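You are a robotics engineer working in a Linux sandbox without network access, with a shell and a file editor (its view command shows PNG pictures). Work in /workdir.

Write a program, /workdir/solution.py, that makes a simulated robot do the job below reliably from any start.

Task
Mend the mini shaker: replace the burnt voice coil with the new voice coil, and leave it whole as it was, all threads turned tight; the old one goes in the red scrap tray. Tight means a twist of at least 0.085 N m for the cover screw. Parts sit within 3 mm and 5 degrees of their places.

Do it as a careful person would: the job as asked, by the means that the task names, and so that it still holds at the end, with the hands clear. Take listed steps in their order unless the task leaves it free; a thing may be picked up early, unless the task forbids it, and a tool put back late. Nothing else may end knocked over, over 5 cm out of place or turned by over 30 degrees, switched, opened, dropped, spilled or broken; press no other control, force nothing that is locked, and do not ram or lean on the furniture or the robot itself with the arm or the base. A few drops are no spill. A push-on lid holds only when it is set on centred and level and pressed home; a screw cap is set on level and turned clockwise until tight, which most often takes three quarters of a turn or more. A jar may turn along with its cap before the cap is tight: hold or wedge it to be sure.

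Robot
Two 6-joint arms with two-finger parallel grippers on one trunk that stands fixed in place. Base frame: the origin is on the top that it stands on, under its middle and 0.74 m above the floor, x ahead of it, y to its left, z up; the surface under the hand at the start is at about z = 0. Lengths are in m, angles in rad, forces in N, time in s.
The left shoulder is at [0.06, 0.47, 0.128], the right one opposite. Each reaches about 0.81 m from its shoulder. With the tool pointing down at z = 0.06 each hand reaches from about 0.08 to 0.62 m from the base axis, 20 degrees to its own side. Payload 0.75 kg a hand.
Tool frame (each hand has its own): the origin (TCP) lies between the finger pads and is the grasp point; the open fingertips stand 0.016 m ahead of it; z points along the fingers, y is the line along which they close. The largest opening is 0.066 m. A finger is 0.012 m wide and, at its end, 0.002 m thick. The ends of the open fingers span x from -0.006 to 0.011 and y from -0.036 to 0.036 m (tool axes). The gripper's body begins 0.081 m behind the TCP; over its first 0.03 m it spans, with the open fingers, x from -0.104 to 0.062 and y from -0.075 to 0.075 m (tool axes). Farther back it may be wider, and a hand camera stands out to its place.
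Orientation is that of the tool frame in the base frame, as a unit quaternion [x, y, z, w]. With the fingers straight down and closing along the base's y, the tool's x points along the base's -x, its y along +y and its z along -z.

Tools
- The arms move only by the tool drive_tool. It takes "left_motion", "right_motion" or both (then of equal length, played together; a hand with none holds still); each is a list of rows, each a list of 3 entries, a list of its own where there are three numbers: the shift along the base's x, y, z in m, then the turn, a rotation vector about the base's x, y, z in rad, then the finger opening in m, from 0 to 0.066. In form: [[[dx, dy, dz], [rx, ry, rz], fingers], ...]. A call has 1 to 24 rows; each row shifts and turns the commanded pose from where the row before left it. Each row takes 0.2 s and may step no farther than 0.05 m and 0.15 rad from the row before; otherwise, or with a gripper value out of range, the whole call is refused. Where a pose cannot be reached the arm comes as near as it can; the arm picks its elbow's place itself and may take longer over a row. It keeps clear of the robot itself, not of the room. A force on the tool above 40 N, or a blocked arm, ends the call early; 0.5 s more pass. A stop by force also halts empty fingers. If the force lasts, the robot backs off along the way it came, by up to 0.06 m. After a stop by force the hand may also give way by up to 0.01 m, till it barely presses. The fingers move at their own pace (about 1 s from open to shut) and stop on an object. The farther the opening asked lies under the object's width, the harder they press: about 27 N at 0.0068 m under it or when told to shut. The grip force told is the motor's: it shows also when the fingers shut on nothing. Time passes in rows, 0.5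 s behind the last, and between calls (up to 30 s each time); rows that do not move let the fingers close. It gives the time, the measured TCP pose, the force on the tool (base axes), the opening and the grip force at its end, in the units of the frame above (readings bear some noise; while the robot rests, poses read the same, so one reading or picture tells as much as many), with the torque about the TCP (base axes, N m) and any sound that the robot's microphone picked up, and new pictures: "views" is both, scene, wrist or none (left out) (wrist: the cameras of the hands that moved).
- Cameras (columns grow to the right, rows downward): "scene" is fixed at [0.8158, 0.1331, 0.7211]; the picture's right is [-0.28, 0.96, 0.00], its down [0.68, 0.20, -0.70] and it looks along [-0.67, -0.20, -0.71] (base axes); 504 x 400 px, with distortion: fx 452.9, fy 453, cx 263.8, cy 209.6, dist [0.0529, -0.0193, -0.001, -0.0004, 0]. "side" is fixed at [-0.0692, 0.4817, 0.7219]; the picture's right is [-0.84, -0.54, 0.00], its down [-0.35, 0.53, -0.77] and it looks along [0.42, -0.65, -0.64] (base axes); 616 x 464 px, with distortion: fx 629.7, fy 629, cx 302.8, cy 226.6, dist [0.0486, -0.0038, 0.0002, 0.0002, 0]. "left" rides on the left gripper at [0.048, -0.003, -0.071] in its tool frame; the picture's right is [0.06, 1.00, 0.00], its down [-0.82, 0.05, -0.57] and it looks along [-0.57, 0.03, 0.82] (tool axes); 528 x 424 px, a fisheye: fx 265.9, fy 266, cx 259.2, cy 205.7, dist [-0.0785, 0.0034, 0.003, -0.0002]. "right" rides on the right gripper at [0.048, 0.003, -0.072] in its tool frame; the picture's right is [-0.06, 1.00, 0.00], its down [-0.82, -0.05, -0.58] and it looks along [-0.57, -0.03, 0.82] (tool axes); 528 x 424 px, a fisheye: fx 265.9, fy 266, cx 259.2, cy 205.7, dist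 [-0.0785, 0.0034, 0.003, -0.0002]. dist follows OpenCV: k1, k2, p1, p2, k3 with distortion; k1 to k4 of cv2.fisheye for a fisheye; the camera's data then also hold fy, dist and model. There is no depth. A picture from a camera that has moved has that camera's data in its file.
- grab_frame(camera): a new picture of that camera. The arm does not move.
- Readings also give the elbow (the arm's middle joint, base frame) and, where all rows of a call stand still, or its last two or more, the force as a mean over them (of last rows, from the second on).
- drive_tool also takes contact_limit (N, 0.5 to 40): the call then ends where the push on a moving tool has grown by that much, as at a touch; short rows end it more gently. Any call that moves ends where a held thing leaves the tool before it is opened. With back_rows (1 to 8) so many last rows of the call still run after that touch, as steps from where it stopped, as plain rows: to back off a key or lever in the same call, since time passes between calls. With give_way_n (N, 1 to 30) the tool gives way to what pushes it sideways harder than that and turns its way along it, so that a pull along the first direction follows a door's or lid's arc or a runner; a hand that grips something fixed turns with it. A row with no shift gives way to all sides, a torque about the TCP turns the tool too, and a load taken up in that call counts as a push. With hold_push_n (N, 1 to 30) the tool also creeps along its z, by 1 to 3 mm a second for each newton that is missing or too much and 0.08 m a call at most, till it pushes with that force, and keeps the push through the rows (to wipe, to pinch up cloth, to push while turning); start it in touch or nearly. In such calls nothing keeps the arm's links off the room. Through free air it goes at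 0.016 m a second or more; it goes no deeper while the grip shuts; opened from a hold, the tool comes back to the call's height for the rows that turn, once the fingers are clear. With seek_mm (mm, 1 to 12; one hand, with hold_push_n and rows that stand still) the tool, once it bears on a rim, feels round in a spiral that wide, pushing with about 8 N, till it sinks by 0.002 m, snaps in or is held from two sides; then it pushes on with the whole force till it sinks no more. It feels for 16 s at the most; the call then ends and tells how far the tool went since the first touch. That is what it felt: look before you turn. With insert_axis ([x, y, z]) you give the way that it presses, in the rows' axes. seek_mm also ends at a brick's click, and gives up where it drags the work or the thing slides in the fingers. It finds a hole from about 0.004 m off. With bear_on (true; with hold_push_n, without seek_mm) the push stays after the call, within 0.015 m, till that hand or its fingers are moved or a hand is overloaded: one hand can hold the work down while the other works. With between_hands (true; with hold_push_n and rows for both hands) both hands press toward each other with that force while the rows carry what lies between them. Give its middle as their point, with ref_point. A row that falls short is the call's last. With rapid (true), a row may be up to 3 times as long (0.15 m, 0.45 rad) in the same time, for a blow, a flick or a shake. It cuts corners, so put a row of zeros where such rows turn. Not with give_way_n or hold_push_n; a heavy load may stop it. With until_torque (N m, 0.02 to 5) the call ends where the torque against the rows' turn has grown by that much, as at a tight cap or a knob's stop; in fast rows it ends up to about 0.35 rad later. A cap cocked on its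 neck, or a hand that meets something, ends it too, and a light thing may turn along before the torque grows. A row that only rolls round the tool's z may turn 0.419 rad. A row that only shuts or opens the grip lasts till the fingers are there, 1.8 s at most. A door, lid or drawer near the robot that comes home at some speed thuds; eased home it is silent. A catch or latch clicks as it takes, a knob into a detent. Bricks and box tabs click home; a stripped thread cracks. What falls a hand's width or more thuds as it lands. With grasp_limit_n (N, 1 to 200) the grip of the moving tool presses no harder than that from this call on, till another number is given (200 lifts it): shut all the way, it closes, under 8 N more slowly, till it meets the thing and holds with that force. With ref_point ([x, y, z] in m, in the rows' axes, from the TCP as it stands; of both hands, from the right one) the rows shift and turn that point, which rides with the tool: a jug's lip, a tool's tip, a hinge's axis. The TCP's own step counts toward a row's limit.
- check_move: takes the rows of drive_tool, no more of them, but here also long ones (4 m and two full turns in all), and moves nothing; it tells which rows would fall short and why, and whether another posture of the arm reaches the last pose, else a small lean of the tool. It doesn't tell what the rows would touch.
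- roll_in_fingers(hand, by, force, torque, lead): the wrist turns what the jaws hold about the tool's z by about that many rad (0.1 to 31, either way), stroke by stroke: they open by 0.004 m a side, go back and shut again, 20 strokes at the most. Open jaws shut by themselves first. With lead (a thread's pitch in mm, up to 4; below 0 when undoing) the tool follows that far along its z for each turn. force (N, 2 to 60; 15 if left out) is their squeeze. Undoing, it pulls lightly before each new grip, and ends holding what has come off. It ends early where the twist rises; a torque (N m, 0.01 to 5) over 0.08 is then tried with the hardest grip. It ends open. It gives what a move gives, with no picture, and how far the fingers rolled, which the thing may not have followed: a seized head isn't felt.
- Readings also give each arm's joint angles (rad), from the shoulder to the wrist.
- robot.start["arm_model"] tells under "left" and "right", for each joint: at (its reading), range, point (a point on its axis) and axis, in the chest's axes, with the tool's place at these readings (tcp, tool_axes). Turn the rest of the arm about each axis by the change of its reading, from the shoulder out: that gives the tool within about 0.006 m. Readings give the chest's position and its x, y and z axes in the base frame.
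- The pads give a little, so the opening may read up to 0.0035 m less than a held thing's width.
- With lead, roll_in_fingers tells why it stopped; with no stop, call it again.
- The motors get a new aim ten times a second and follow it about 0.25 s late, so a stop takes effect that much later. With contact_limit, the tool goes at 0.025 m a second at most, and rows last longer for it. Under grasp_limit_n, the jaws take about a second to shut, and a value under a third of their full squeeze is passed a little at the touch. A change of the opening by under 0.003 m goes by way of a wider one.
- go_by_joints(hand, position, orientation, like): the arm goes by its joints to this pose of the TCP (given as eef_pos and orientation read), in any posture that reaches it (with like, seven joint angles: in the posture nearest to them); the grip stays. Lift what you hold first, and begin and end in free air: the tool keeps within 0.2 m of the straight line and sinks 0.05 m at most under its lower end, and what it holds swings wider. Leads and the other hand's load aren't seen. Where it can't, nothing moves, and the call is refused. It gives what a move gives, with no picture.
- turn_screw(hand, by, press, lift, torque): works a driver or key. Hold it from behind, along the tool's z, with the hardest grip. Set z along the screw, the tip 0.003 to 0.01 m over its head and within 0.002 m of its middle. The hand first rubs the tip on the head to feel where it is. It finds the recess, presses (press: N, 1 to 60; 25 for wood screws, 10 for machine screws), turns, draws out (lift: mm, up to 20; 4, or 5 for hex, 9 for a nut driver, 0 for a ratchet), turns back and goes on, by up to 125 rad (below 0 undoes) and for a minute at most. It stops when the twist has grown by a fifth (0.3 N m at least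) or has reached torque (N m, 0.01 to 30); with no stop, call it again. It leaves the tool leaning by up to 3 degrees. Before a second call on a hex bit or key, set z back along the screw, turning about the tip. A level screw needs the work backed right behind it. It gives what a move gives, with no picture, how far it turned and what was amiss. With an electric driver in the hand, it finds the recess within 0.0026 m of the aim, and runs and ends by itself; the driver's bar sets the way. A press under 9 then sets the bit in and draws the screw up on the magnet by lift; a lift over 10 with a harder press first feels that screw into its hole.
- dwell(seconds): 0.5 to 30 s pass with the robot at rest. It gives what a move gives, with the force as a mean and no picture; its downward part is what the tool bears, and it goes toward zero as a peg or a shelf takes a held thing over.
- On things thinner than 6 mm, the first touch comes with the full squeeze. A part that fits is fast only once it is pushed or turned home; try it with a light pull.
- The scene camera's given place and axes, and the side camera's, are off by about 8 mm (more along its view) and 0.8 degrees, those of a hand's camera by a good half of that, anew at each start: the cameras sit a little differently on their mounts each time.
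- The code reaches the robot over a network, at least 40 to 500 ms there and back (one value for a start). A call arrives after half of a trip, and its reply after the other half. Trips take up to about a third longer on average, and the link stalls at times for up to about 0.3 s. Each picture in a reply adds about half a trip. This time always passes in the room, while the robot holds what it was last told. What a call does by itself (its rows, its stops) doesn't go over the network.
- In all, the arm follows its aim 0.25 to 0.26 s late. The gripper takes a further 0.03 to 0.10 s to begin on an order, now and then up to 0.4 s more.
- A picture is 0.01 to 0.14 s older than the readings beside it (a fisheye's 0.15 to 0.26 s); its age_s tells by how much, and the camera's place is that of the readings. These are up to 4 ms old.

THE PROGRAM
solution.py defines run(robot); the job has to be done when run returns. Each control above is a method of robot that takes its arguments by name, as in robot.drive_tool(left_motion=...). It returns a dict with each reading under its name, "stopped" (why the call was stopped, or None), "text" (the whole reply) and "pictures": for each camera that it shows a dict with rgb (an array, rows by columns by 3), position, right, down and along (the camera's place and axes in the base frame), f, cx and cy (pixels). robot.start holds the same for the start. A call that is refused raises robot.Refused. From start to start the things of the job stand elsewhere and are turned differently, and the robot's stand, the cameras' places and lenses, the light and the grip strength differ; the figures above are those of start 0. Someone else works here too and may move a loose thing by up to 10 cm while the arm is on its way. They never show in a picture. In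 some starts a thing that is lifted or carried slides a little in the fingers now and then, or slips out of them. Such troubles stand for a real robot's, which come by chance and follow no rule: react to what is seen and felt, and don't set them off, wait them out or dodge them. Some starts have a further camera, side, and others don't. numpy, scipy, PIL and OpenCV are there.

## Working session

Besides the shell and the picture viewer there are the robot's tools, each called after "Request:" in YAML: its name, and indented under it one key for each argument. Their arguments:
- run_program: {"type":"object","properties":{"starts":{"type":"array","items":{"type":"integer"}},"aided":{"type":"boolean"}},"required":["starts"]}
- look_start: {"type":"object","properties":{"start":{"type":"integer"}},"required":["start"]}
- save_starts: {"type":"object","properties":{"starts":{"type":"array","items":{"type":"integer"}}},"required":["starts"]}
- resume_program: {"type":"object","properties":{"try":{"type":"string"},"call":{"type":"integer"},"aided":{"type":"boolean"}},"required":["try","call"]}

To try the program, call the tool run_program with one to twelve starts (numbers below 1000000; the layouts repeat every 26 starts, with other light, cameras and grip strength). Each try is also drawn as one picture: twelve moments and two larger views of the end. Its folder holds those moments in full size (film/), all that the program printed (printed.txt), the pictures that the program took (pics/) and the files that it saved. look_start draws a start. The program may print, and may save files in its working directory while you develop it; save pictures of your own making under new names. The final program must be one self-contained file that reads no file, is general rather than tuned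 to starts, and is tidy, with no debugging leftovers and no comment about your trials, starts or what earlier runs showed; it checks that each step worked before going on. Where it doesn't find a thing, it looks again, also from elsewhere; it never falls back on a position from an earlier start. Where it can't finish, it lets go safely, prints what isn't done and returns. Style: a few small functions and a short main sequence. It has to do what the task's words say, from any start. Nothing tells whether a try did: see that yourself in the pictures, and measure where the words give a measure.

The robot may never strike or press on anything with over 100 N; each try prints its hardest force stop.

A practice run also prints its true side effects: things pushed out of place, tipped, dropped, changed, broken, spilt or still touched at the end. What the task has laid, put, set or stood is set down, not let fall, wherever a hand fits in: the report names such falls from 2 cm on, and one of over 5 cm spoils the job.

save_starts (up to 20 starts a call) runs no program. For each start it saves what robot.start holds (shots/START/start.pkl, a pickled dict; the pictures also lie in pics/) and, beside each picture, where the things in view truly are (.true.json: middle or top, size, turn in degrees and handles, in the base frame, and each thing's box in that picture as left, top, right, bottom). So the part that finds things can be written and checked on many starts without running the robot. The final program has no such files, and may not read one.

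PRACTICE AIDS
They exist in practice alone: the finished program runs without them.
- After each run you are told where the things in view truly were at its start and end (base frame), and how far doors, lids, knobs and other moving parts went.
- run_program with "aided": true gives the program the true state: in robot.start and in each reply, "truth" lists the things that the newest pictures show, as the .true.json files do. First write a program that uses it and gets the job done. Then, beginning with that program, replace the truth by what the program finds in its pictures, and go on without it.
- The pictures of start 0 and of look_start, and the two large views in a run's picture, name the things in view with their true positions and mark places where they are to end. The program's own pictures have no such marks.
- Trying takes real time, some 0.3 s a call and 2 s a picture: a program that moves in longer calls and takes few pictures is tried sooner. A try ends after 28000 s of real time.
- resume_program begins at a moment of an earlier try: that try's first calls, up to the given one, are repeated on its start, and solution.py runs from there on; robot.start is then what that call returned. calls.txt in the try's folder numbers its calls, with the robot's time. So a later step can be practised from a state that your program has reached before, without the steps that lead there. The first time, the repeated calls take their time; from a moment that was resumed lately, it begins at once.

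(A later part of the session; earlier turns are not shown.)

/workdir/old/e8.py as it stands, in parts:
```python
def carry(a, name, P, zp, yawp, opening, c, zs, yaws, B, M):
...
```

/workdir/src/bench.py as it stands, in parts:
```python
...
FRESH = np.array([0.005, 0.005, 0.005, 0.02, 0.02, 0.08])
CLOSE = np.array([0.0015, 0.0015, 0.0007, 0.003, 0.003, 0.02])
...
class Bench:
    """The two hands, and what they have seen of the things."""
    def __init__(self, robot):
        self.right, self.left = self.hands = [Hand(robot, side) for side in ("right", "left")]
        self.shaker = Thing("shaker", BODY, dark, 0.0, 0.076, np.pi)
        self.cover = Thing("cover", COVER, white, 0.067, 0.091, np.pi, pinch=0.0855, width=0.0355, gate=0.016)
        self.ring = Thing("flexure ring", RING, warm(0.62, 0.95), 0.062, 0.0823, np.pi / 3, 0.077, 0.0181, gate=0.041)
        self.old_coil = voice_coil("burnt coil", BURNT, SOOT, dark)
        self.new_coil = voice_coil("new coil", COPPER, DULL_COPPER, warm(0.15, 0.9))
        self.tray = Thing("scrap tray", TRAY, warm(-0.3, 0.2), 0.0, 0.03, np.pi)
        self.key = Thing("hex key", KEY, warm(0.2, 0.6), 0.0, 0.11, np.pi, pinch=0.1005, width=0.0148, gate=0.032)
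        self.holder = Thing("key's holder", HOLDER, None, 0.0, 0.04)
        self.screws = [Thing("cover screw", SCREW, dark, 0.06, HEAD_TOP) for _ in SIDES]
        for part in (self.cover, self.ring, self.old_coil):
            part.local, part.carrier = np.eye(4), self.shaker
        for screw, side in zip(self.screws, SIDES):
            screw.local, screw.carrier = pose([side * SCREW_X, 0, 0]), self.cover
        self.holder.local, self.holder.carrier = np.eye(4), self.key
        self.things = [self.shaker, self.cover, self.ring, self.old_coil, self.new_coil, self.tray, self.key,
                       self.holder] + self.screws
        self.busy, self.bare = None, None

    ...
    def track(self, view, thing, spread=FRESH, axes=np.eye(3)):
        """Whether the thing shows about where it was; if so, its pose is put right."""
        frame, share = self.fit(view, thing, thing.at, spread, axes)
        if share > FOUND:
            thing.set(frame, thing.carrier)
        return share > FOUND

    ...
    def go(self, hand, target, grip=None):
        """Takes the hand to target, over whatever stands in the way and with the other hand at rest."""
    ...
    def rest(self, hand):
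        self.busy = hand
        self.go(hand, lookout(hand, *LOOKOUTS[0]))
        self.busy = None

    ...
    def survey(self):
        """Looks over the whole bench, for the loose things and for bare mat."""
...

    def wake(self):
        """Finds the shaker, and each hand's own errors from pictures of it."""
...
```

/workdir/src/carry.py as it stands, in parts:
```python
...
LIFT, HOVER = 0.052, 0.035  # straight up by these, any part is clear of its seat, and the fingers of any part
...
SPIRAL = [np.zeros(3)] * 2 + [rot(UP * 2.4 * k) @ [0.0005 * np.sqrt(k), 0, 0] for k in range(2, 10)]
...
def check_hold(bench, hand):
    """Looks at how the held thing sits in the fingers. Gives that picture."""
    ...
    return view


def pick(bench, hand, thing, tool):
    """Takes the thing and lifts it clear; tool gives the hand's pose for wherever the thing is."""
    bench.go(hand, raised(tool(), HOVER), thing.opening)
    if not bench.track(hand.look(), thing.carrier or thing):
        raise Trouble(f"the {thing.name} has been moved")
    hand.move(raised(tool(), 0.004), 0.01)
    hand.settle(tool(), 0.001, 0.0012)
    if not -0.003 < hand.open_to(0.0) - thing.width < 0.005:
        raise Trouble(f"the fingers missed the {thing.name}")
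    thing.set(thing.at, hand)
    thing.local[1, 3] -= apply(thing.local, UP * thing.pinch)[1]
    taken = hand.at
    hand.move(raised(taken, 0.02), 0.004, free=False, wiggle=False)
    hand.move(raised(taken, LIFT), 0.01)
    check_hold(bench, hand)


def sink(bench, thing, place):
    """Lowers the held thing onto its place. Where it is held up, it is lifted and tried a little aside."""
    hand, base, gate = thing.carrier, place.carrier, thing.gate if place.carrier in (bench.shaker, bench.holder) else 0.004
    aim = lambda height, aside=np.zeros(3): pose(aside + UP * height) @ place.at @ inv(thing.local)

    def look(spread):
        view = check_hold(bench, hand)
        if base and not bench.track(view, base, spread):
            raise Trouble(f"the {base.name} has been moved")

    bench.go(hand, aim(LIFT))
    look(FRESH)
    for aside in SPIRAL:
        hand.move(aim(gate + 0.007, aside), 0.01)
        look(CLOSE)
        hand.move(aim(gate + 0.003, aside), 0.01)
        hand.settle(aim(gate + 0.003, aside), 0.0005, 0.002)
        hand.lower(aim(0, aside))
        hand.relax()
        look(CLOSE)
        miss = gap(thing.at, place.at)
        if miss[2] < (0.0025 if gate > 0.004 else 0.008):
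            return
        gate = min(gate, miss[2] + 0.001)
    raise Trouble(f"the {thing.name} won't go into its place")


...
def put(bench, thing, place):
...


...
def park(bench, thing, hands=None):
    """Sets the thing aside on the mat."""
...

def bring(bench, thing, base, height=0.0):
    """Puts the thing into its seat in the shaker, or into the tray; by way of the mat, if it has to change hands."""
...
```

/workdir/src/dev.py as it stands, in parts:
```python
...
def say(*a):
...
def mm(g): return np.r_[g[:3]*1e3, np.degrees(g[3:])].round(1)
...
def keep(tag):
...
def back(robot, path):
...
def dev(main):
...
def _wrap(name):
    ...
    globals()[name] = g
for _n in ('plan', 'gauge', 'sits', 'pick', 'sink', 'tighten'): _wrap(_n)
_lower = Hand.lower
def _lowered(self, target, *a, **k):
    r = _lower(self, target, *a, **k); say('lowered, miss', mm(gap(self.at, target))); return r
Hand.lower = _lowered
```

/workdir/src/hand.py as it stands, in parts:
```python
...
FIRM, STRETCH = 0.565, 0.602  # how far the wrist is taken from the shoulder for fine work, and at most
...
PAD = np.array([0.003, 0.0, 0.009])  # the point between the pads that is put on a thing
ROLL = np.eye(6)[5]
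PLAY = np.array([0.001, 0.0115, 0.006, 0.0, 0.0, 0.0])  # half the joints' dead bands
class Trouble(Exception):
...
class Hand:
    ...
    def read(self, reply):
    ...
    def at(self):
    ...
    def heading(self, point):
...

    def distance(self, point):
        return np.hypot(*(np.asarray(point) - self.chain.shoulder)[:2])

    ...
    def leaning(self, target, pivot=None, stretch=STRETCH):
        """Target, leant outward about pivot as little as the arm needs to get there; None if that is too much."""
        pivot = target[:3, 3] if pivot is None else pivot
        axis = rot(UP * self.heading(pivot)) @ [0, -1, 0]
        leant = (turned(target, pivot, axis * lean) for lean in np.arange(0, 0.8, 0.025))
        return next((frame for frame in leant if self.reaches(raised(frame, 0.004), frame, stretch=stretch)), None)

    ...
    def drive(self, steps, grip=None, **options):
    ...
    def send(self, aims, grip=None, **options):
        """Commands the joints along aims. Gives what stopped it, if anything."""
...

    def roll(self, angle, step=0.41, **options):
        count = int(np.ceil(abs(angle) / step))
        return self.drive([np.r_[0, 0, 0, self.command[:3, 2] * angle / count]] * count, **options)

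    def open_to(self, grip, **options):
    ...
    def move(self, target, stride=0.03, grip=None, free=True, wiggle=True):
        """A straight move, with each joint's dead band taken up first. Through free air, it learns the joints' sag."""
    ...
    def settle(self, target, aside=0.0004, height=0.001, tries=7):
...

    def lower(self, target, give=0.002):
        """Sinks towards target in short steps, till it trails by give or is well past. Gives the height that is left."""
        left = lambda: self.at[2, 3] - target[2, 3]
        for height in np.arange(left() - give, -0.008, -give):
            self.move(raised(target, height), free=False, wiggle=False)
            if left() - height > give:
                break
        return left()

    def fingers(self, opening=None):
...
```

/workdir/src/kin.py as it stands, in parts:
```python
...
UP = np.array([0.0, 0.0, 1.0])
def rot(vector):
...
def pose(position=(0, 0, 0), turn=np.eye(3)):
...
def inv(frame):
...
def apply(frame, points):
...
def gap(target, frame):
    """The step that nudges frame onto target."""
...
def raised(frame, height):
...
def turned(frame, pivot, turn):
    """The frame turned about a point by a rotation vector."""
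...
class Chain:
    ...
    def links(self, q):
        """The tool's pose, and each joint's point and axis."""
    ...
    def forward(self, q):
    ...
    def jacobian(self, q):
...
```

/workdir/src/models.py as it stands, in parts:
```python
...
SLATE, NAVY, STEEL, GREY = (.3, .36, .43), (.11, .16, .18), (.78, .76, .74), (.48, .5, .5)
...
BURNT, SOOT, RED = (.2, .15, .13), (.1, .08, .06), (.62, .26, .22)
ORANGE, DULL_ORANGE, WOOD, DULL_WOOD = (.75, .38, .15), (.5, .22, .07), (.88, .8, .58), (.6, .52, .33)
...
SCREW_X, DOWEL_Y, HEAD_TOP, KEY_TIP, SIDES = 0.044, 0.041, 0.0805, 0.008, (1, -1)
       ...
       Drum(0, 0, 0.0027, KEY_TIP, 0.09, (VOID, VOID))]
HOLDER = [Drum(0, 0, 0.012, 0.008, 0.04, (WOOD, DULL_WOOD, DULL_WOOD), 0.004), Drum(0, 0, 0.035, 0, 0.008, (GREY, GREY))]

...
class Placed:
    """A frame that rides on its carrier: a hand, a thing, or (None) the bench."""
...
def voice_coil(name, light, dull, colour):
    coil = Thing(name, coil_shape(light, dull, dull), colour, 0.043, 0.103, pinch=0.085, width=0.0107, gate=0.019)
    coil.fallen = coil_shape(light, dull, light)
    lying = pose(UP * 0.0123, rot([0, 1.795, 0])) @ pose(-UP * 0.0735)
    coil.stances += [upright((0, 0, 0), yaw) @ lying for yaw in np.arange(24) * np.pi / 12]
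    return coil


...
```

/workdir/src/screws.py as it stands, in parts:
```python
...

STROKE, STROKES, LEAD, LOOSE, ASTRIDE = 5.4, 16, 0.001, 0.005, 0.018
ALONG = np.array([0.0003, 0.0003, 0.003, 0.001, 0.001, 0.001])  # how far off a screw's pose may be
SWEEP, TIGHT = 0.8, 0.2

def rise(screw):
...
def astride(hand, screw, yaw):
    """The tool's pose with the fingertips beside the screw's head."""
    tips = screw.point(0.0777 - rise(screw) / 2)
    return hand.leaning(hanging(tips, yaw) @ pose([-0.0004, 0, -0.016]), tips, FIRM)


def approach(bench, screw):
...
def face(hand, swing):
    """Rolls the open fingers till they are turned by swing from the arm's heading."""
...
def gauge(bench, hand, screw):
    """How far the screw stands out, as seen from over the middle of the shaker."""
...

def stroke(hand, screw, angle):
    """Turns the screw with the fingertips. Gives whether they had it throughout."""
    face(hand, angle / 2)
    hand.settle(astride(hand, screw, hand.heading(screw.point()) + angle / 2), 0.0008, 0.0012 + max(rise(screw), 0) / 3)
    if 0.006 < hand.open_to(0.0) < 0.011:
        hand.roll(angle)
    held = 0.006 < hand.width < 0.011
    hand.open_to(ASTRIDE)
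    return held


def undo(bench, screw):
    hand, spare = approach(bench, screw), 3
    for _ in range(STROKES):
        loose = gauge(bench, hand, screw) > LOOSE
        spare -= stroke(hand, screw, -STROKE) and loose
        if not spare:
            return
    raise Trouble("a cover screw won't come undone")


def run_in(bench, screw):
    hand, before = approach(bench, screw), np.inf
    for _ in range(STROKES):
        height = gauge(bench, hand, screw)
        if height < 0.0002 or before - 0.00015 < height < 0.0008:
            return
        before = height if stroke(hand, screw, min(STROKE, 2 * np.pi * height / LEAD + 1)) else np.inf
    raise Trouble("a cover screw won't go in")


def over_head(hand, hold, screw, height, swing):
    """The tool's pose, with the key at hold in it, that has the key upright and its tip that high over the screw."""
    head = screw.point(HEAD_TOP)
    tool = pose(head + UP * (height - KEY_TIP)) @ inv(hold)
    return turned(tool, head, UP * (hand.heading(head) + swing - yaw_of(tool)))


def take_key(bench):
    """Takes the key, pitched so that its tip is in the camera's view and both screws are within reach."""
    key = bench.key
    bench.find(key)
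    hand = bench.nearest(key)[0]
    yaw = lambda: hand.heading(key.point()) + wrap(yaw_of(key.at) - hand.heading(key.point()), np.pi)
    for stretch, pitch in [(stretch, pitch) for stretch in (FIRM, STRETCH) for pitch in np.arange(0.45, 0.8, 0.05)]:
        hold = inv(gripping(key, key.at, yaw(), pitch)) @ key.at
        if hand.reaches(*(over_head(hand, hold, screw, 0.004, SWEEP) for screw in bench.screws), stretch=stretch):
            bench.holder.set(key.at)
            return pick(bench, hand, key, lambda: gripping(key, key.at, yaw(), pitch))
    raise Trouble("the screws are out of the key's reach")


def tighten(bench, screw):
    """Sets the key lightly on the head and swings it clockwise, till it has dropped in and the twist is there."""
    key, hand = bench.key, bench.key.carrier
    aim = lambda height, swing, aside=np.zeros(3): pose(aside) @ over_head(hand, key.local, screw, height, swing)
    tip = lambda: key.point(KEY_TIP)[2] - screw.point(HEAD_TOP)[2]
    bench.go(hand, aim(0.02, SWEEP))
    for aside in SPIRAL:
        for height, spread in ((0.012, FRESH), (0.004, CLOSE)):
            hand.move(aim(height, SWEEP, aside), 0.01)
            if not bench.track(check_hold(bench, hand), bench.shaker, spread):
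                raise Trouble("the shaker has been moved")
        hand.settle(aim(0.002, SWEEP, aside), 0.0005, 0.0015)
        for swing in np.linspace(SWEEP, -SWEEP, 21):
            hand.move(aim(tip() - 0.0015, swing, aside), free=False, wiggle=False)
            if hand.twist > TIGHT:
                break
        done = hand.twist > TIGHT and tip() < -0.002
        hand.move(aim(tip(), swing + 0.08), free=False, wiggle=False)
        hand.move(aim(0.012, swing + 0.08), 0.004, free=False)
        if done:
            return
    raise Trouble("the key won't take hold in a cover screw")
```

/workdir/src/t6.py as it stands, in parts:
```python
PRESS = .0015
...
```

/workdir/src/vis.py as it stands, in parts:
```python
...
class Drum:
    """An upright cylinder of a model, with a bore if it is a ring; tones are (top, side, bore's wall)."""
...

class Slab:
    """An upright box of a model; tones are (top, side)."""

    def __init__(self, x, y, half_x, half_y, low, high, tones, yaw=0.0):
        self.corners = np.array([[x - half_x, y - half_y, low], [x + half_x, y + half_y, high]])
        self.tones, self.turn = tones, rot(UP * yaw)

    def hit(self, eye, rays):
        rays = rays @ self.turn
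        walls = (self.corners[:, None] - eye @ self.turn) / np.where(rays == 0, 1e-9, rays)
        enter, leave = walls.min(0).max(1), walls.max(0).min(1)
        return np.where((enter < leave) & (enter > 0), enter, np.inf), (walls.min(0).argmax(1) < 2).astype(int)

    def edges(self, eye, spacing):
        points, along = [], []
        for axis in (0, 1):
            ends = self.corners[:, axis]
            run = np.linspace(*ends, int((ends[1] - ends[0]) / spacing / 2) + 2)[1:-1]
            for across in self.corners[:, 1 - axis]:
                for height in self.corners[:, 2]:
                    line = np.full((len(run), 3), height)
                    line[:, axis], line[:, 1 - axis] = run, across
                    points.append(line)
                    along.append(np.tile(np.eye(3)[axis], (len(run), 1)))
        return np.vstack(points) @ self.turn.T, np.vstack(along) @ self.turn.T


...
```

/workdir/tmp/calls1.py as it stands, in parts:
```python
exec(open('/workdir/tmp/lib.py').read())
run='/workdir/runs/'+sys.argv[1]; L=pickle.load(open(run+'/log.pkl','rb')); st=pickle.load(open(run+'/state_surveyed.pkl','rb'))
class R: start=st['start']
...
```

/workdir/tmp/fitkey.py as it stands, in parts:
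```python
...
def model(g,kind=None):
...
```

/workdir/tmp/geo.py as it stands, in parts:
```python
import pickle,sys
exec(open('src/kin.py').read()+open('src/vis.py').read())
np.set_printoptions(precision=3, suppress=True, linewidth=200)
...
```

```bash
cd /workdir; python3 - <<'E'
import re
def sub(f,a,b):
    s=open(f).read(); assert s.count(a)==1,(f,a,s.count(a)); open(f,'w').write(s.replace(a,b))
sub('src/vis.py','''class Slab:''','''class Backdrop(Drum):
    """A drum that only lends its tone to the ground round a model."""

    def edges(self, eye, spacing):
        return np.zeros((2, 0, 3))


class Slab:''')
sub('src/models.py','''HOLDER = [Drum(0, 0, 0.012, 0.008, 0.04, (WOOD, DULL_WOOD, DULL_WOOD), 0.004), Drum(0, 0, 0.035, 0, 0.008, (GREY, GREY))]''',
'''HOLDER = [Drum(0, 0, 0.012, 0.008, 0.04, (WOOD, DULL_WOOD, SOOT), 0.0034), Drum(0, 0, 0.0035, 0.008, 0.02, (SOOT, SOOT)),
          Backdrop(0, 0, 0.035, 0, 0.008, (GREY, GREY))]''')
sub('src/hand.py','''    def roll(self, angle, step=0.41, **options):
        count = int(np.ceil(abs(angle) / step))
        return self.drive([np.r_[0, 0, 0, self.command[:3, 2] * angle / count]] * count, **options)
''','''    def roll(self, angle, **options):
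        """Rolls the tool round the middle of the fingertips, which the wrist keeps in its place."""
        aims, count = [self.q + self.slack], int(np.ceil(abs(angle) / 0.41))
        place = apply(self.chain.forward(aims[0]), TIPS)
        for _ in range(count):
            q = aims[-1] + ROLL * angle / count
            tool, points, axes = self.chain.links(q)
            tips = apply(tool, TIPS)
            q[3:5] += np.linalg.lstsq(np.cross(axes, tips - points)[3:5].T, place - tips, rcond=None)[0]
            aims.append(q)
        return self.send(aims[1:], rapid=True, **options)
''')
sub('src/hand.py','''ROLL = np.eye(6)[5]''','''TIPS = np.array([0.0033, 0.0, 0.016])
SHOULDER, ROLL = np.eye(6)[[1, 5]]''')
sub('src/hand.py','''    def lower(self, target, give=0.002):
        """Sinks towards target in short steps, till it trails by give or is well past. Gives the height that is left."""
        left = lambda: self.at[2, 3] - target[2, 3]
        for height in np.arange(left() - give, -0.008, -give):
            self.move(raised(target, height), free=False, wiggle=False)
            if left() - height > give:
                break
        return left()
''','''    def arched(self, target, height):
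        """Target, raised by the shoulder joint alone."""
        point = target[:3, 3]
        return turned(target, self.chain.shoulder, self.outward(point) * height / self.distance(point))

    def lower(self, target, give=0.0035):
        """Sinks towards target in short steps, till it trails by give or is well past.

        The first steps are made by the shoulder joint alone, which keeps the line best.
        """
        left = lambda: self.at[2, 3] - target[2, 3]
        begin, lever = self.q, self.chain.jacobian(self.q)[1][2, 1]
        top = height = left()
        while height > -0.008 and left() - height < give:
            height = min(height, left()) - 0.002
            if top - left() < 0.005:
                aim = begin + SHOULDER * ((height - top) / lever - np.sign(lever) * self.play)
                self.send([aim, aim + 0.03 * ROLL, aim])
            else:
                self.move(raised(target, height), free=False)
''')
sub('src/hand.py','''        axis = rot(UP * self.heading(pivot)) @ [0, -1, 0]
        leant = (turned(target, pivot, axis * lean) for lean in np.arange(0, 0.8, 0.025))''','''        leant = (turned(target, pivot, self.outward(pivot) * lean) for lean in np.arange(0, 0.8, 0.025))''')
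sub('src/hand.py','''    def distance(self, point):''','''    def outward(self, point):
        """The axis about which the fingers swing away from the shoulder there."""
        return rot(UP * self.heading(point)) @ [0, -1, 0]

    def distance(self, point):''')
sub('src/carry.py','''        hand.move(aim(gate + 0.007, aside), 0.01)
        look(CLOSE)
        hand.move(aim(gate + 0.003, aside), 0.01)
        hand.settle(aim(gate + 0.003, aside), 0.0005, 0.002)
''','''        hand.move(aim(gate + 0.006, aside), 0.01)
        look(CLOSE)
        hand.settle(hand.arched(aim(gate, aside), 0.003), 0.0004, 0.0015)
''')
sub('src/carry.py','''        gate = min(gate, miss[2] + 0.001)''','''        gate = min(gate, miss[2])''')
sub('src/bench.py','''pinch=0.0855, width=0.0355, gate=0.016)''','''pinch=0.0855, width=0.0355, gate=0.0153)''')
sub('src/models.py','''width=0.0107, gate=0.019)''','''width=0.0107, gate=0.0165)''')
sub('src/screws.py','''pose([-0.0004, 0, -0.016]), tips, FIRM)''','''pose(-TIPS), tips, FIRM)''')
s=open('src/screws.py').read()
a=s.index('def stroke('); b=s.index('def over_head(')
s=s[:a]+'''def stroke(hand, screw, angle):
    """Turns the screw with the fingertips."""
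    face(hand, angle / 2)
    hand.settle(astride(hand, screw, hand.heading(screw.point()) + angle / 2), 0.0008, 0.0012 + max(rise(screw), 0) / 3)
    if 0.006 < hand.open_to(0.0) < 0.011:
        hand.roll(angle)
    if not 0.006 < hand.width < 0.011:
        raise Trouble("the fingers have lost a cover screw")
    hand.open_to(ASTRIDE)


def spin(bench, screw, angle, near_end, spare):
    """Strokes the screw round till its height has been near the end for so many spare strokes."""
    hand = approach(bench, screw)
    for _ in range(STROKES):
        spare -= near_end(gauge(bench, hand, screw))
        stroke(hand, screw, angle)
        if not spare:
            return hand.move(raised(hand.at, HOVER), 0.01)
    raise Trouble("a cover screw doesn't follow the fingers")


def undo(bench, screw):
    spin(bench, screw, -STROKE, lambda height: height > 0.005, 3)


def run_in(bench, screw):
    spin(bench, screw, STROKE, lambda height: height < 0.0008, 2)


'''+s[b:]
a=s.index('def tighten(')
s=s[:a]+'''def swing_key(hand, aim, miss, aside):
    """Swings the key clockwise with its tip lightly on the head. Gives where it ended, and whether the screw is tight."""
    offset, twists = aside - PRESS * UP, [0.0, 0.0]
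    for swing in np.linspace(SWEEP, -SWEEP, 21):
        hand.move(aim(swing, offset), free=False)
        twists.append(hand.twist)
        offset[:2] -= 0.5 * (miss() - aside)[:2]
        offset[2] = np.clip(miss()[2] - 0.001, -0.0045, offset[2])
        if np.mean(twists[-3:]) > TIGHT or np.hypot(*miss()[:2]) > 0.004:
            break
    return swing, np.mean(twists[-3:]) > TIGHT and miss()[2] < -0.0018


def tighten(bench, screw):
    """Swings the key on the screw's head, afresh each time, till it has dropped in and the twist is there."""
    key, hand = bench.key, bench.key.carrier
    aim = lambda swing, offset: pose(offset) @ over_head(hand, key.local, screw, swing)
    miss = lambda: key.point(KEY_TIP) - screw.point(HEAD_TOP)
    bench.go(hand, aim(-SWEEP, 0.02 * UP))
    check_aim(bench, hand, bench.shaker, FRESH)
    for aside in SPIRAL:
        for swing in np.linspace(-SWEEP, SWEEP, 11):
            hand.move(aim(swing, 0.006 * UP))
        check_aim(bench, hand, bench.shaker, CLOSE)
        hand.settle(aim(SWEEP, aside / 2 + 0.002 * UP), 0.0005, 0.001)
        swing, tight = swing_key(hand, aim, miss, aside / 2)
        hand.move(aim(swing + 0.1, miss()[2] * UP), free=False)
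        hand.move(aim(swing + 0.1, 0.008 * UP), 0.004, free=False)
        if tight:
            return
    raise Trouble("the key won't take hold in a cover screw")
'''
open('src/screws.py','w').write(s)
sub('src/screws.py','''def over_head(hand, hold, screw, height, swing):
    """The tool's pose, with the key at hold in it, that has the key upright and its tip that high over the screw."""
    head = screw.point(HEAD_TOP)
    tool = pose(head + UP * (height - KEY_TIP)) @ inv(hold)''','''def over_head(hand, hold, screw, swing):
    """The tool's pose, with the key at hold in it, that has the key upright and its tip on the screw's head."""
    head = screw.point(HEAD_TOP)
    tool = pose(head - UP * KEY_TIP) @ inv(hold)''')
sub('src/screws.py','''over_head(hand, hold, screw, 0.004, SWEEP)''','''raised(over_head(hand, hold, screw, SWEEP), 0.006)''')
sub('src/screws.py','''STROKE, STROKES, LEAD, LOOSE, ASTRIDE = 5.4, 16, 0.001, 0.005, 0.018''','''STROKE, STROKES, ASTRIDE = 5.4, 16, 0.018''')
sub('src/screws.py','''SWEEP, TIGHT = 0.8, 0.2''','''SWEEP, PRESS, TIGHT = 0.8, 0.0015, 0.15''')
sub('src/carry.py','''
    def look(spread):
        view = check_hold(bench, hand)
        if base and not bench.track(view, base, spread):
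            raise Trouble(f"the {base.name} has been moved")

    bench.go(hand, aim(LIFT))
    look(FRESH)''','''    bench.go(hand, aim(LIFT))
    check_aim(bench, hand, base, FRESH)''')
s=open('src/carry.py').read().replace('look(CLOSE)','check_aim(bench, hand, base, CLOSE)'); open('src/carry.py','w').write(s)
sub('src/carry.py','''def pick(''','''def check_aim(bench, hand, base, spread):
    """Looks at the held thing, and at the base that it is bound for."""
    view = check_hold(bench, hand)
    if base and not bench.track(view, base, spread):
        raise Trouble(f"the {base.name} has been moved")


def pick(''')
sub('src/dev.py',"for _n in ('plan', 'gauge', 'sits', 'pick', 'sink', 'tighten'): _wrap(_n)","""for _n in ('plan', 'gauge', 'sits', 'pick', 'sink', 'tighten'): _wrap(_n)
_swing = swing_key
def swing_key(hand, aim, miss, aside):
    T = []; m0 = miss()
    def m(): T.append((DEV['spy'].n, hand.twist, miss()[2])); return miss()
    r = _swing(hand, aim, m, aside); T = np.array(sorted({t[0]: t for t in T}.values()))
    say('SWING', np.round(r, 2), 'from', (m0 * 1e3).round(1), 'to', (miss() * 1e3).round(1), '\\n    tw', ' '.join('%d' % round(100 * t) for t in T[:, 1]), '\\n    z ', ' '.join('%.1f' % (1e3 * t) for t in T[:, 2])); return r""")
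sub('src/dev.py',"    r = _lower(self, target, *a, **k); say('lowered, miss', mm(gap(self.at, target))); return r","    m = mm(gap(self.at, target)); r = _lower(self, target, *a, **k); say('lowered from', m[:3], 'miss', mm(gap(self.at, target))); return r")
E
cat > src/t2.py <<'E'
@dev
def run(robot):
    b = Bench(robot); b.wake(); b.survey(); keep('surveyed')
    for s in b.screws: undo(b, s)
    keep('undone')
    park(b, b.cover); park(b, b.ring); keep('open')
    bring(b, b.old_coil, b.tray, .004 - .043); keep('empty')
    bring(b, b.new_coil, b.shaker); keep('coil')
    bring(b, b.ring, b.shaker); keep('ring')
    bring(b, b.cover, b.shaker); keep('closed')
    for s in b.screws: run_in(b, s)
    keep('in')
    take_key(b); keep('key')
    for s in b.screws: tighten(b, s)
    keep('tight')
    put(b, b.key, Placed(np.eye(4), b.holder))
    b.rest(b.busy)
E
cat > src/t1.py <<'E'
@dev
def run(robot):
    b = back(robot, '/workdir/runs/030_start4/state_closed.pkl')
    for s in b.screws: run_in(b, s)
    keep('in')
    take_key(b); keep('key')
    for s in b.screws: tighten(b, s)
    keep('tight')
    put(b, b.key, Placed(np.eye(4), b.holder))
    b.rest(b.busy)
E
./b.sh t2.py; grep -n "gate" src/carry.py
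```

```text
66:    hand, base, gate = thing.carrier, place.carrier, thing.gate if place.carrier in (bench.shaker, bench.holder) else 0.004
71:        hand.move(aim(gate + 0.006, aside), 0.01)
73:        hand.settle(hand.arched(aim(gate, aside), 0.003), 0.0004, 0.0015)
78:        if miss[2] < (0.0025 if gate > 0.004 else 0.008):
80:        gate = min(gate, miss[2])
```

Request:
run_program:
  starts: [0,4,11,14,21,24]

```text
start 0: the program ran to its end; ended at 447 s after 253 calls; force stops 0; side effects: ms cover is still touched; picture: runs/037_start0/film.png
truly, at the start (base frame, m): mini shaker body middle [0.27, -0.082, 0.038], turned -85.0 degrees; new voice coil middle [0.413, -0.189, 0.031], turned -14.0 degrees; flexure ring middle [0.27, -0.082, 0.072], turned -85.0 degrees; shaker cover middle [0.27, -0.082, 0.079], turned -85.0 degrees; cover screw middle [0.266, -0.038, 0.07], turned -85.0 degrees; cover screw middle [0.274, -0.126, 0.07], turned -85.0 degrees; burnt voice coil middle [0.27, -0.082, 0.074], turned -85.0 degrees; red scrap tray top [0.381, 0.163, 0.004], turned -81.0 degrees; red scrap tray middle [0.381, 0.163, 0.015], turned -81.0 degrees; shaker leaflet middle [0.581, -0.051, 0.133], turned -96.0 degrees; t-handle hex key middle [0.373, -0.444, 0.059], turned 6.0 degrees; spares board middle [0.349, -0.406, 0.02], turned -84.0 degrees; blue shop towel middle [0.35, 0.438, 0.016], its own corners [[0.361, 0.476, 0.001], [0.429, 0.432, 0.019], [0.403, 0.453, 0.019], [0.229, 0.484, 0.001]], 29% lying open; red shop towel middle [0.62, 0.306, 0.023], its own corners [[0.692, 0.294, 0.011], [0.677, 0.224, 0.001], [0.648, 0.249, 0.02], [0.576, 0.405, 0.001]], 21% lying open
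truly, at the end (base frame, m): mini shaker body middle [0.27, -0.082, 0.038], turned -85.0 degrees; new voice coil middle [0.413, -0.189, 0.031], turned -14.0 degrees; flexure ring middle [0.27, -0.082, 0.072], turned -85.0 degrees; shaker cover middle [0.235, -0.265, 0.012], turned -87.0 degrees; cover screw middle [0.23, -0.22, 0.011], turned 83.0 degrees; cover screw middle [0.239, -0.309, 0.011], turned 126.0 degrees; burnt voice coil middle [0.27, -0.082, 0.074], turned -85.0 degrees; red scrap tray top [0.381, 0.163, 0.004], turned -81.0 degrees; spares board middle [0.349, -0.406, 0.02], turned -84.0 degrees; t-handle hex key middle [0.373, -0.444, 0.059], turned 6.0 degrees; blue shop towel middle [0.35, 0.438, 0.016], its own corners [[0.361, 0.476, 0.001], [0.429, 0.432, 0.019], [0.403, 0.453, 0.019], [0.229, 0.484, 0.001]], 29% lying open; red plug middle [0.219, -0.572, 0.007], turned 90.0 degrees; yellow plug middle [0.219, -0.596, 0.007], turned 90.0 degrees; green plug middle [0.219, -0.62, 0.007], turned 90.0 degrees; blue plug middle [0.219, -0.64, 0.007], turned -90.0 degrees; red lead middle [0.462, -0.571, 0.003]
 ~~~~^^^^^^^^^^^^^^^^^^^^^
  File "solution.py", line 1340, in g
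    r = f(*a, **k); say(name, *[x.name for x in a if isinstance(x, Thing)], '->', r if name != 'plan' or r is None else (r[0].side, np.round(r[1:], 2))); return r
  File "solution.py", line 1055, in sink
    check_aim(bench, hand, base, CLOSE)
    ~~~~~~~~~^^^^^^^^^^^^^^^^^^^^^^^^^^
  File "solution.py", line 1021, in check_aim
    view = check_hold(bench, hand)
  File "solution.py", line 1015, in check_hold
    raise Trouble(f"the {thing.name} has slipped in the fingers")
<run_path>.Trouble: the cover has slipped in the fingers

start 4: the program ran to its end; ended at 566 s after 377 calls; force stops 0; side effects: none; picture: runs/037_start4/film.png
truly, at the start (base frame, m): mini shaker body middle [0.286, -0.109, 0.038], turned -123.0 degrees; new voice coil middle [0.375, -0.261, 0.031], turned -23.0 degrees; flexure ring middle [0.286, -0.109, 0.072], turned -123.0 degrees; shaker cover middle [0.286, -0.109, 0.079], turned -123.0 degrees; cover screw middle [0.31, -0.072, 0.07], turned -123.0 degrees; cover screw middle [0.262, -0.146, 0.07], turned -123.0 degrees; burnt voice coil middle [0.286, -0.109, 0.074], turned -123.0 degrees; red scrap tray top [0.365, 0.165, 0.004], turned -121.0 degrees; red scrap tray middle [0.365, 0.165, 0.015], turned -121.0 degrees; t-handle hex key middle [0.376, -0.424, 0.059], turned 14.0 degrees; spares board middle [0.347, -0.39, 0.02], turned -76.0 degrees; shaker leaflet middle [0.587, -0.033, 0.133], turned -82.0 degrees; orange t-shirt middle [0.621, -0.427, 0.03], its own corners (two of the hem, then the upper outer ends) [[0.589, -0.438, 0.009], [0.614, -0.445, 0.001], [0.679, -0.513, 0.001], [0.594, -0.327, 0.002]], the middle of its top edge [0.664, -0.41, 0.002], 22% lying open; red shop towel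 middle [0.62, 0.306, 0.023], its own corners [[0.692, 0.294, 0.011], [0.677, 0.224, 0.001], [0.648, 0.249, 0.02], [0.576, 0.405, 0.001]], 21% lying open; blue shop towel middle [0.35, 0.438, 0.016], its own corners [[0.361, 0.476, 0.001], [0.429, 0.432, 0.019], [0.403, 0.453, 0.019], [0.229, 0.484, 0.001]], 29% lying open; red lead middle [0.462, -0.571, 0.003]
truly, at the end (base frame, m): mini shaker body middle [0.285, -0.11, 0.038], turned -123.0 degrees; new voice coil middle [0.286, -0.11, 0.074], turned 1.0 degrees; flexure ring middle [0.168, -0.144, 0.01], turned -111.0 degrees; shaker cover middle [0.175, 0.036, 0.012], turned -104.0 degrees; cover screw middle [0.186, 0.078, 0.011], turned 53.0 degrees; cover screw middle [0.165, -0.008, 0.011], turned 106.0 degrees; burnt voice coil middle [0.366, 0.164, 0.035], turned -99.0 degrees; red scrap tray top [0.365, 0.165, 0.004], turned -121.0 degrees; spares board middle [0.347, -0.39, 0.02], turned -76.0 degrees; t-handle hex key middle [0.376, -0.424, 0.059], turned 14.0 degrees; blue shop towel middle [0.35, 0.438, 0.016], its own corners [[0.361, 0.476, 0.001], [0.429, 0.432, 0.019], [0.403, 0.453, 0.019], [0.229, 0.484, 0.001]], 29% lying open; red plug middle [0.219, -0.572, 0.007], turned 90.0 degrees; red scrap tray middle [0.365, 0.165, 0.015], turned -121.0 degrees; yellow plug middle [0.219, -0.596, 0.007], turned 90.0 degrees; green plug middle [0.219, -0.62, 0.007], turned 90.0 degrees; blue plug middle [0.219, -0.64, 0.007], turned -90.0 degrees
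     ~~~~~~~~^^^^^^^^^^^^^^^^^^^^^^^^^^^^^^^^^^^^^^^^^
  File "solution.py", line 1116, in transfer
    pick(bench, hand, thing, lambda: gripping(thing, thing.at, yaw, pitch))
    ~~~~^^^^^^^^^^^^^^^^^^^^^^^^^^^^^^^^^^^^^^^^^^^^^^^^^^^^^^^^^^^^^^^^^^^
  File "solution.py", line 1340, in g
    r = f(*a, **k); say(name, *[x.name for x in a if isinstance(x, Thing)], '->', r if name != 'plan' or r is None else (r[0].side, np.round(r[1:], 2))); return r
  File "solution.py", line 1030, in pick
    raise Trouble(f"the {thing.name} has been moved")
<run_path>.Trouble: the flexure ring has been moved

start 11: the program ran to its end; ended at 124 s after 70 calls; force stops 0; side effects: ms screw0 is still touched; picture: runs/037_start11/film.png
truly, at the start (base frame, m): mini shaker body middle [0.318, 0.073, 0.038], turned -94.0 degrees; new voice coil middle [0.385, -0.199, 0.039], turned 164.0 degrees; shaker cover middle [0.318, 0.073, 0.079], turned -94.0 degrees; cover screw middle [0.321, 0.117, 0.07], turned -94.0 degrees; cover screw middle [0.316, 0.029, 0.07], turned -94.0 degrees; burnt voice coil middle [0.318, 0.073, 0.074], turned -94.0 degrees; red scrap tray top [0.3, 0.374, 0.004], turned -97.0 degrees; red lead middle [0.412, -0.47, 0.003]; yellow lead middle [0.412, -0.494, 0.003]; green lead middle [0.412, -0.518, 0.003]; blue lead middle [0.412, -0.542, 0.003]; white lead middle [0.412, -0.566, 0.003]; red shop towel middle [0.57, 0.406, 0.023], its own corners [[0.642, 0.394, 0.011], [0.627, 0.324, 0.001], [0.598, 0.349, 0.02], [0.526, 0.506, 0.001]], 21% lying open; t-handle hex key middle [0.305, -0.265, 0.059], turned -38.0 degrees; red scrap tray middle [0.3, 0.374, 0.015], turned -97.0 degrees; orange t-shirt middle [0.571, -0.327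, 0.03], its own corners (two of the hem, then the upper outer ends) [[0.539, -0.338, 0.009], [0.565, -0.345, 0.001], [0.629, -0.413, 0.001], [0.544, -0.227, 0.002]], the middle of its top edge [0.615, -0.31, 0.002], 22% lying open
truly, at the end (base frame, m): mini shaker body middle [0.318, 0.073, 0.038], turned -94.0 degrees; new voice coil middle [0.385, -0.199, 0.039], turned 164.0 degrees; flexure ring middle [0.318, 0.073, 0.072], turned -94.0 degrees; shaker cover middle [0.318, 0.073, 0.079], turned -94.0 degrees; cover screw middle [0.321, 0.117, 0.07], turned -96.0 degrees; cover screw middle [0.316, 0.029, 0.07], turned -94.0 degrees; burnt voice coil middle [0.318, 0.073, 0.074], turned -94.0 degrees; red scrap tray top [0.3, 0.374, 0.004], turned -97.0 degrees; t-handle hex key middle [0.305, -0.265, 0.059], turned -38.0 degrees; shaker leaflet middle [0.548, 0.002, 0.133], turned -91.0 degrees; red plug middle [0.169, -0.472, 0.007], turned 90.0 degrees; yellow plug middle [0.169, -0.496, 0.007], turned 90.0 degrees; red scrap tray middle [0.3, 0.374, 0.015], turned -97.0 degrees; green plug middle [0.169, -0.52, 0.007], turned 90.0 degrees; blue plug middle [0.169, -0.54, 0.007], turned -90.0 degrees; white plug middle [0.169, -0.568, 0.007], turned 90.0 degrees
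**k)
  File "solution.py", line 616, in drive
    reply = self.read(self.robot.drive_tool(**{self.side + "_motion": rows}, **options))
                      ~~~~~~~~~~~~~~~~~~~~~^^^^^^^^^^^^^^^^^^^^^^^^^^^^^^^^^^^^^^^^^^^^
  File "solution.py", line 1281, in call
    s.n += 1; r = f(*a, **k); s.t = r.get('time', s.t)
                  ~^^^^^^^^^
           ~~~~~~~~~~~~^^
Refused: row 1 steps farther than a row can; nothing moved

start 14: the program ran to its end; ended at 126 s after 70 calls; force stops 0; side effects: none; picture: runs/037_start14/film.png
truly, at the start (base frame, m): mini shaker body middle [0.292, 0.062, 0.038], turned -55.0 degrees; new voice coil middle [0.304, -0.184, 0.031], turned 146.0 degrees; flexure ring middle [0.292, 0.062, 0.072], turned -55.0 degrees; shaker cover middle [0.292, 0.062, 0.079], turned -55.0 degrees; cover screw middle [0.267, 0.098, 0.07], turned -55.0 degrees; cover screw middle [0.318, 0.026, 0.07], turned -55.0 degrees; burnt voice coil middle [0.292, 0.062, 0.074], turned -55.0 degrees; red scrap tray top [0.353, 0.246, 0.004], turned -86.0 degrees; red scrap tray middle [0.353, 0.246, 0.015], turned -86.0 degrees; blue shop towel middle [0.35, 0.438, 0.016], its own corners [[0.361, 0.476, 0.001], [0.429, 0.432, 0.019], [0.403, 0.453, 0.019], [0.229, 0.484, 0.001]], 29% lying open; shaker leaflet middle [0.591, -0.053, 0.133], turned -84.0 degrees; red shop towel middle [0.62, 0.306, 0.023], its own corners [[0.692, 0.294, 0.011], [0.677, 0.224, 0.001], [0.648, 0.249, 0.02], [0.576, 0.405, 0.001]], 21% lying open; t-handle hex key middle [0.359, -0.421, 0.059], turned 17.0 degrees; spares board middle [0.329, -0.388, 0.02], turned -73.0 degrees
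truly, at the end (base frame, m): mini shaker body middle [0.292, 0.062, 0.038], turned -55.0 degrees; new voice coil middle [0.304, -0.184, 0.031], turned 146.0 degrees; flexure ring middle [0.292, 0.062, 0.072], turned -55.0 degrees; shaker cover middle [0.292, 0.062, 0.079], turned -55.0 degrees; cover screw middle [0.267, 0.098, 0.07], turned -55.0 degrees; cover screw middle [0.318, 0.026, 0.07], turned -55.0 degrees; burnt voice coil middle [0.292, 0.062, 0.074], turned -55.0 degrees; red scrap tray top [0.353, 0.246, 0.004], turned -86.0 degrees; red scrap tray middle [0.353, 0.246, 0.015], turned -86.0 degrees; t-handle hex key middle [0.359, -0.421, 0.059], turned 17.0 degrees; spares board middle [0.329, -0.388, 0.02], turned -73.0 degrees; red plug middle [0.219, -0.572, 0.007], turned 90.0 degrees; yellow plug middle [0.219, -0.596, 0.007], turned 90.0 degrees; green plug middle [0.219, -0.62, 0.007], turned 90.0 degrees; blue plug middle [0.219, -0.64, 0.007], turned -90.0 degrees; shaker leaflet middle [0.591, -0.053, 0.133], turned -84.0 degrees
**k)
  File "solution.py", line 616, in drive
    reply = self.read(self.robot.drive_tool(**{self.side + "_motion": rows}, **options))
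                      ~~~~~~~~~~~~~~~~~~~~~^^^^^^^^^^^^^^^^^^^^^^^^^^^^^^^^^^^^^^^^^^^^
  File "solution.py", line 1281, in call
    s.n += 1; r = f(*a, **k); s.t = r.get('time', s.t)
                  ~^^^^^^^^^
           ~~~~~~~~~~~~^^
Refused: row 1 steps farther than a row can; nothing moved

start 21: the program ran to its end; ended at 930 s after 578 calls; force stops 0; side effects: none; picture: runs/037_start21/film.png
truly, at the start (base frame, m): mini shaker body middle [0.41, -0.047, 0.038], turned -62.0 degrees; new voice coil middle [0.291, -0.385, 0.039], turned 82.0 degrees; shaker cover middle [0.41, -0.047, 0.079], turned -62.0 degrees; cover screw middle [0.389, -0.008, 0.07], turned -62.0 degrees; cover screw middle [0.43, -0.086, 0.07], turned -62.0 degrees; burnt voice coil middle [0.41, -0.047, 0.074], turned -62.0 degrees; red scrap tray top [0.341, 0.181, 0.004], turned -102.0 degrees; red scrap tray middle [0.341, 0.181, 0.015], turned -102.0 degrees; t-handle hex key middle [0.35, -0.443, 0.059], turned -7.0 degrees; spares board middle [0.335, -0.401, 0.02], turned -97.0 degrees; shaker leaflet middle [0.626, -0.038, 0.133], turned -92.0 degrees; blue shop towel middle [0.35, 0.438, 0.016], its own corners [[0.361, 0.476, 0.001], [0.429, 0.432, 0.019], [0.403, 0.453, 0.019], [0.229, 0.484, 0.001]], 29% lying open; red shop towel middle [0.62, 0.306, 0.023], its own corners [[0.692, 0.294, 0.011], [0.677, 0.224, 0.001], [0.648, 0.249, 0.02], [0.576, 0.405, 0.001]], 21% lying open
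truly, at the end (base frame, m): mini shaker body middle [0.397, -0.046, 0.038], turned -53.0 degrees; new voice coil middle [0.397, -0.045, 0.074], turned 120.0 degrees; flexure ring middle [0.397, -0.045, 0.072], turned -54.0 degrees; shaker cover middle [0.397, -0.045, 0.079], turned -53.0 degrees; cover screw middle [0.371, -0.011, 0.072], turned -144.0 degrees; cover screw middle [0.423, -0.081, 0.076], turned 86.0 degrees; burnt voice coil middle [0.344, 0.18, 0.035], turned -57.0 degrees; red scrap tray top [0.342, 0.181, 0.004], turned -102.0 degrees; red scrap tray middle [0.342, 0.181, 0.015], turned -102.0 degrees; shaker leaflet middle [0.626, -0.038, 0.133], turned -92.0 degrees; blue shop towel middle [0.35, 0.438, 0.016], its own corners [[0.361, 0.476, 0.001], [0.429, 0.432, 0.019], [0.403, 0.453, 0.019], [0.229, 0.484, 0.001]], 29% lying open; spares board middle [0.335, -0.401, 0.02], turned -97.0 degrees; red shop towel middle [0.62, 0.306, 0.023], its own corners [[0.692, 0.294, 0.011], [0.677, 0.224, 0.001], [0.648, 0.249, 0.02], [0.576, 0.405, 0.001]], 21% lying open; t-handle hex key middle [0.35, -0.443, 0.059], turned -7.0 degrees
n
    try: main(Spy(robot))
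         ~~~~^^^^^^^^^^^^
  File "solution.py", line 1363, in run
    for s in b.screws: run_in(b, s)
                       ~~~~~~^^^^^^
  File "solution.py", line 1210, in run_in
    spin(bench, screw, STROKE, lambda height: height < 0.0008, 2)
    ~~~~^^^^^^^^^^^^^^^^^^^^^^^^^^^^^^^^^^^^^^^^^^^^^^^^^^^^^^^^^
  File "solution.py", line 1199, in spin
    stroke(hand, screw, angle)
    ~~~~~~^^^^^^^^^^^^^^^^^^^^
  File "solution.py", line 1190, in stroke
    raise Trouble("the fingers have lost a cover screw")
<run_path>.Trouble: the fingers have lost a cover screw

start 24: the program ran to its end; ended at 134 s after 71 calls; force stops 0; side effects: none; picture: runs/037_start24/film.png
truly, at the start (base frame, m): mini shaker body middle [0.301, 0.054, 0.038], turned -76.0 degrees; new voice coil middle [0.195, -0.165, 0.031], turned 99.0 degrees; flexure ring middle [0.301, 0.054, 0.072], turned -76.0 degrees; shaker cover middle [0.301, 0.054, 0.079], turned -76.0 degrees; cover screw middle [0.29, 0.096, 0.07], turned -76.0 degrees; cover screw middle [0.312, 0.011, 0.07], turned -76.0 degrees; burnt voice coil middle [0.301, 0.054, 0.074], turned -76.0 degrees; red scrap tray top [0.314, 0.234, 0.004], turned -115.0 degrees; shaker leaflet middle [0.55, 0.036, 0.133], turned -83.0 degrees; red scrap tray middle [0.314, 0.234, 0.015], turned -115.0 degrees; blue shop towel middle [0.3, 0.488, 0.016], its own corners [[0.311, 0.526, 0.001], [0.379, 0.483, 0.019], [0.353, 0.503, 0.019], [0.179, 0.534, 0.001]], 29% lying open; t-handle hex key middle [0.352, -0.346, 0.059], turned 8.0 degrees; red shop towel middle [0.57, 0.356, 0.023], its own corners [[0.642, 0.344, 0.011], [0.627, 0.274, 0.001], [0.598, 0.299, 0.02], [0.526, 0.455, 0.001]], 21%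 lying open; spares board middle [0.326, -0.309, 0.02], turned -82.0 degrees
truly, at the end (base frame, m): mini shaker body middle [0.301, 0.054, 0.038], turned -76.0 degrees; new voice coil middle [0.195, -0.165, 0.031], turned 99.0 degrees; flexure ring middle [0.301, 0.054, 0.072], turned -76.0 degrees; shaker cover middle [0.301, 0.054, 0.079], turned -76.0 degrees; cover screw middle [0.29, 0.096, 0.07], turned -86.0 degrees; cover screw middle [0.312, 0.011, 0.07], turned -76.0 degrees; burnt voice coil middle [0.301, 0.054, 0.074], turned -76.0 degrees; red scrap tray top [0.314, 0.234, 0.004], turned -115.0 degrees; red scrap tray middle [0.314, 0.234, 0.015], turned -115.0 degrees; t-handle hex key middle [0.352, -0.346, 0.059], turned 8.0 degrees; shaker leaflet middle [0.55, 0.036, 0.133], turned -83.0 degrees; red plug middle [0.169, -0.522, 0.007], turned 90.0 degrees; spares board middle [0.326, -0.309, 0.02], turned -82.0 degrees; yellow plug middle [0.169, -0.546, 0.007], turned 90.0 degrees; green plug middle [0.169, -0.57, 0.007], turned 90.0 degrees; blue plug middle [0.169, -0.59, 0.007], turned -90.0 degrees
**k)
  File "solution.py", line 616, in drive
    reply = self.read(self.robot.drive_tool(**{self.side + "_motion": rows}, **options))
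                      ~~~~~~~~~~~~~~~~~~~~~^^^^^^^^^^^^^^^^^^^^^^^^^^^^^^^^^^^^^^^^^^^^
  File "solution.py", line 1281, in call
    s.n += 1; r = f(*a, **k); s.t = r.get('time', s.t)
                  ~^^^^^^^^^
           ~~~~~~~~~~~~^^
Refused: row 1 steps farther than a row can; nothing moved
```

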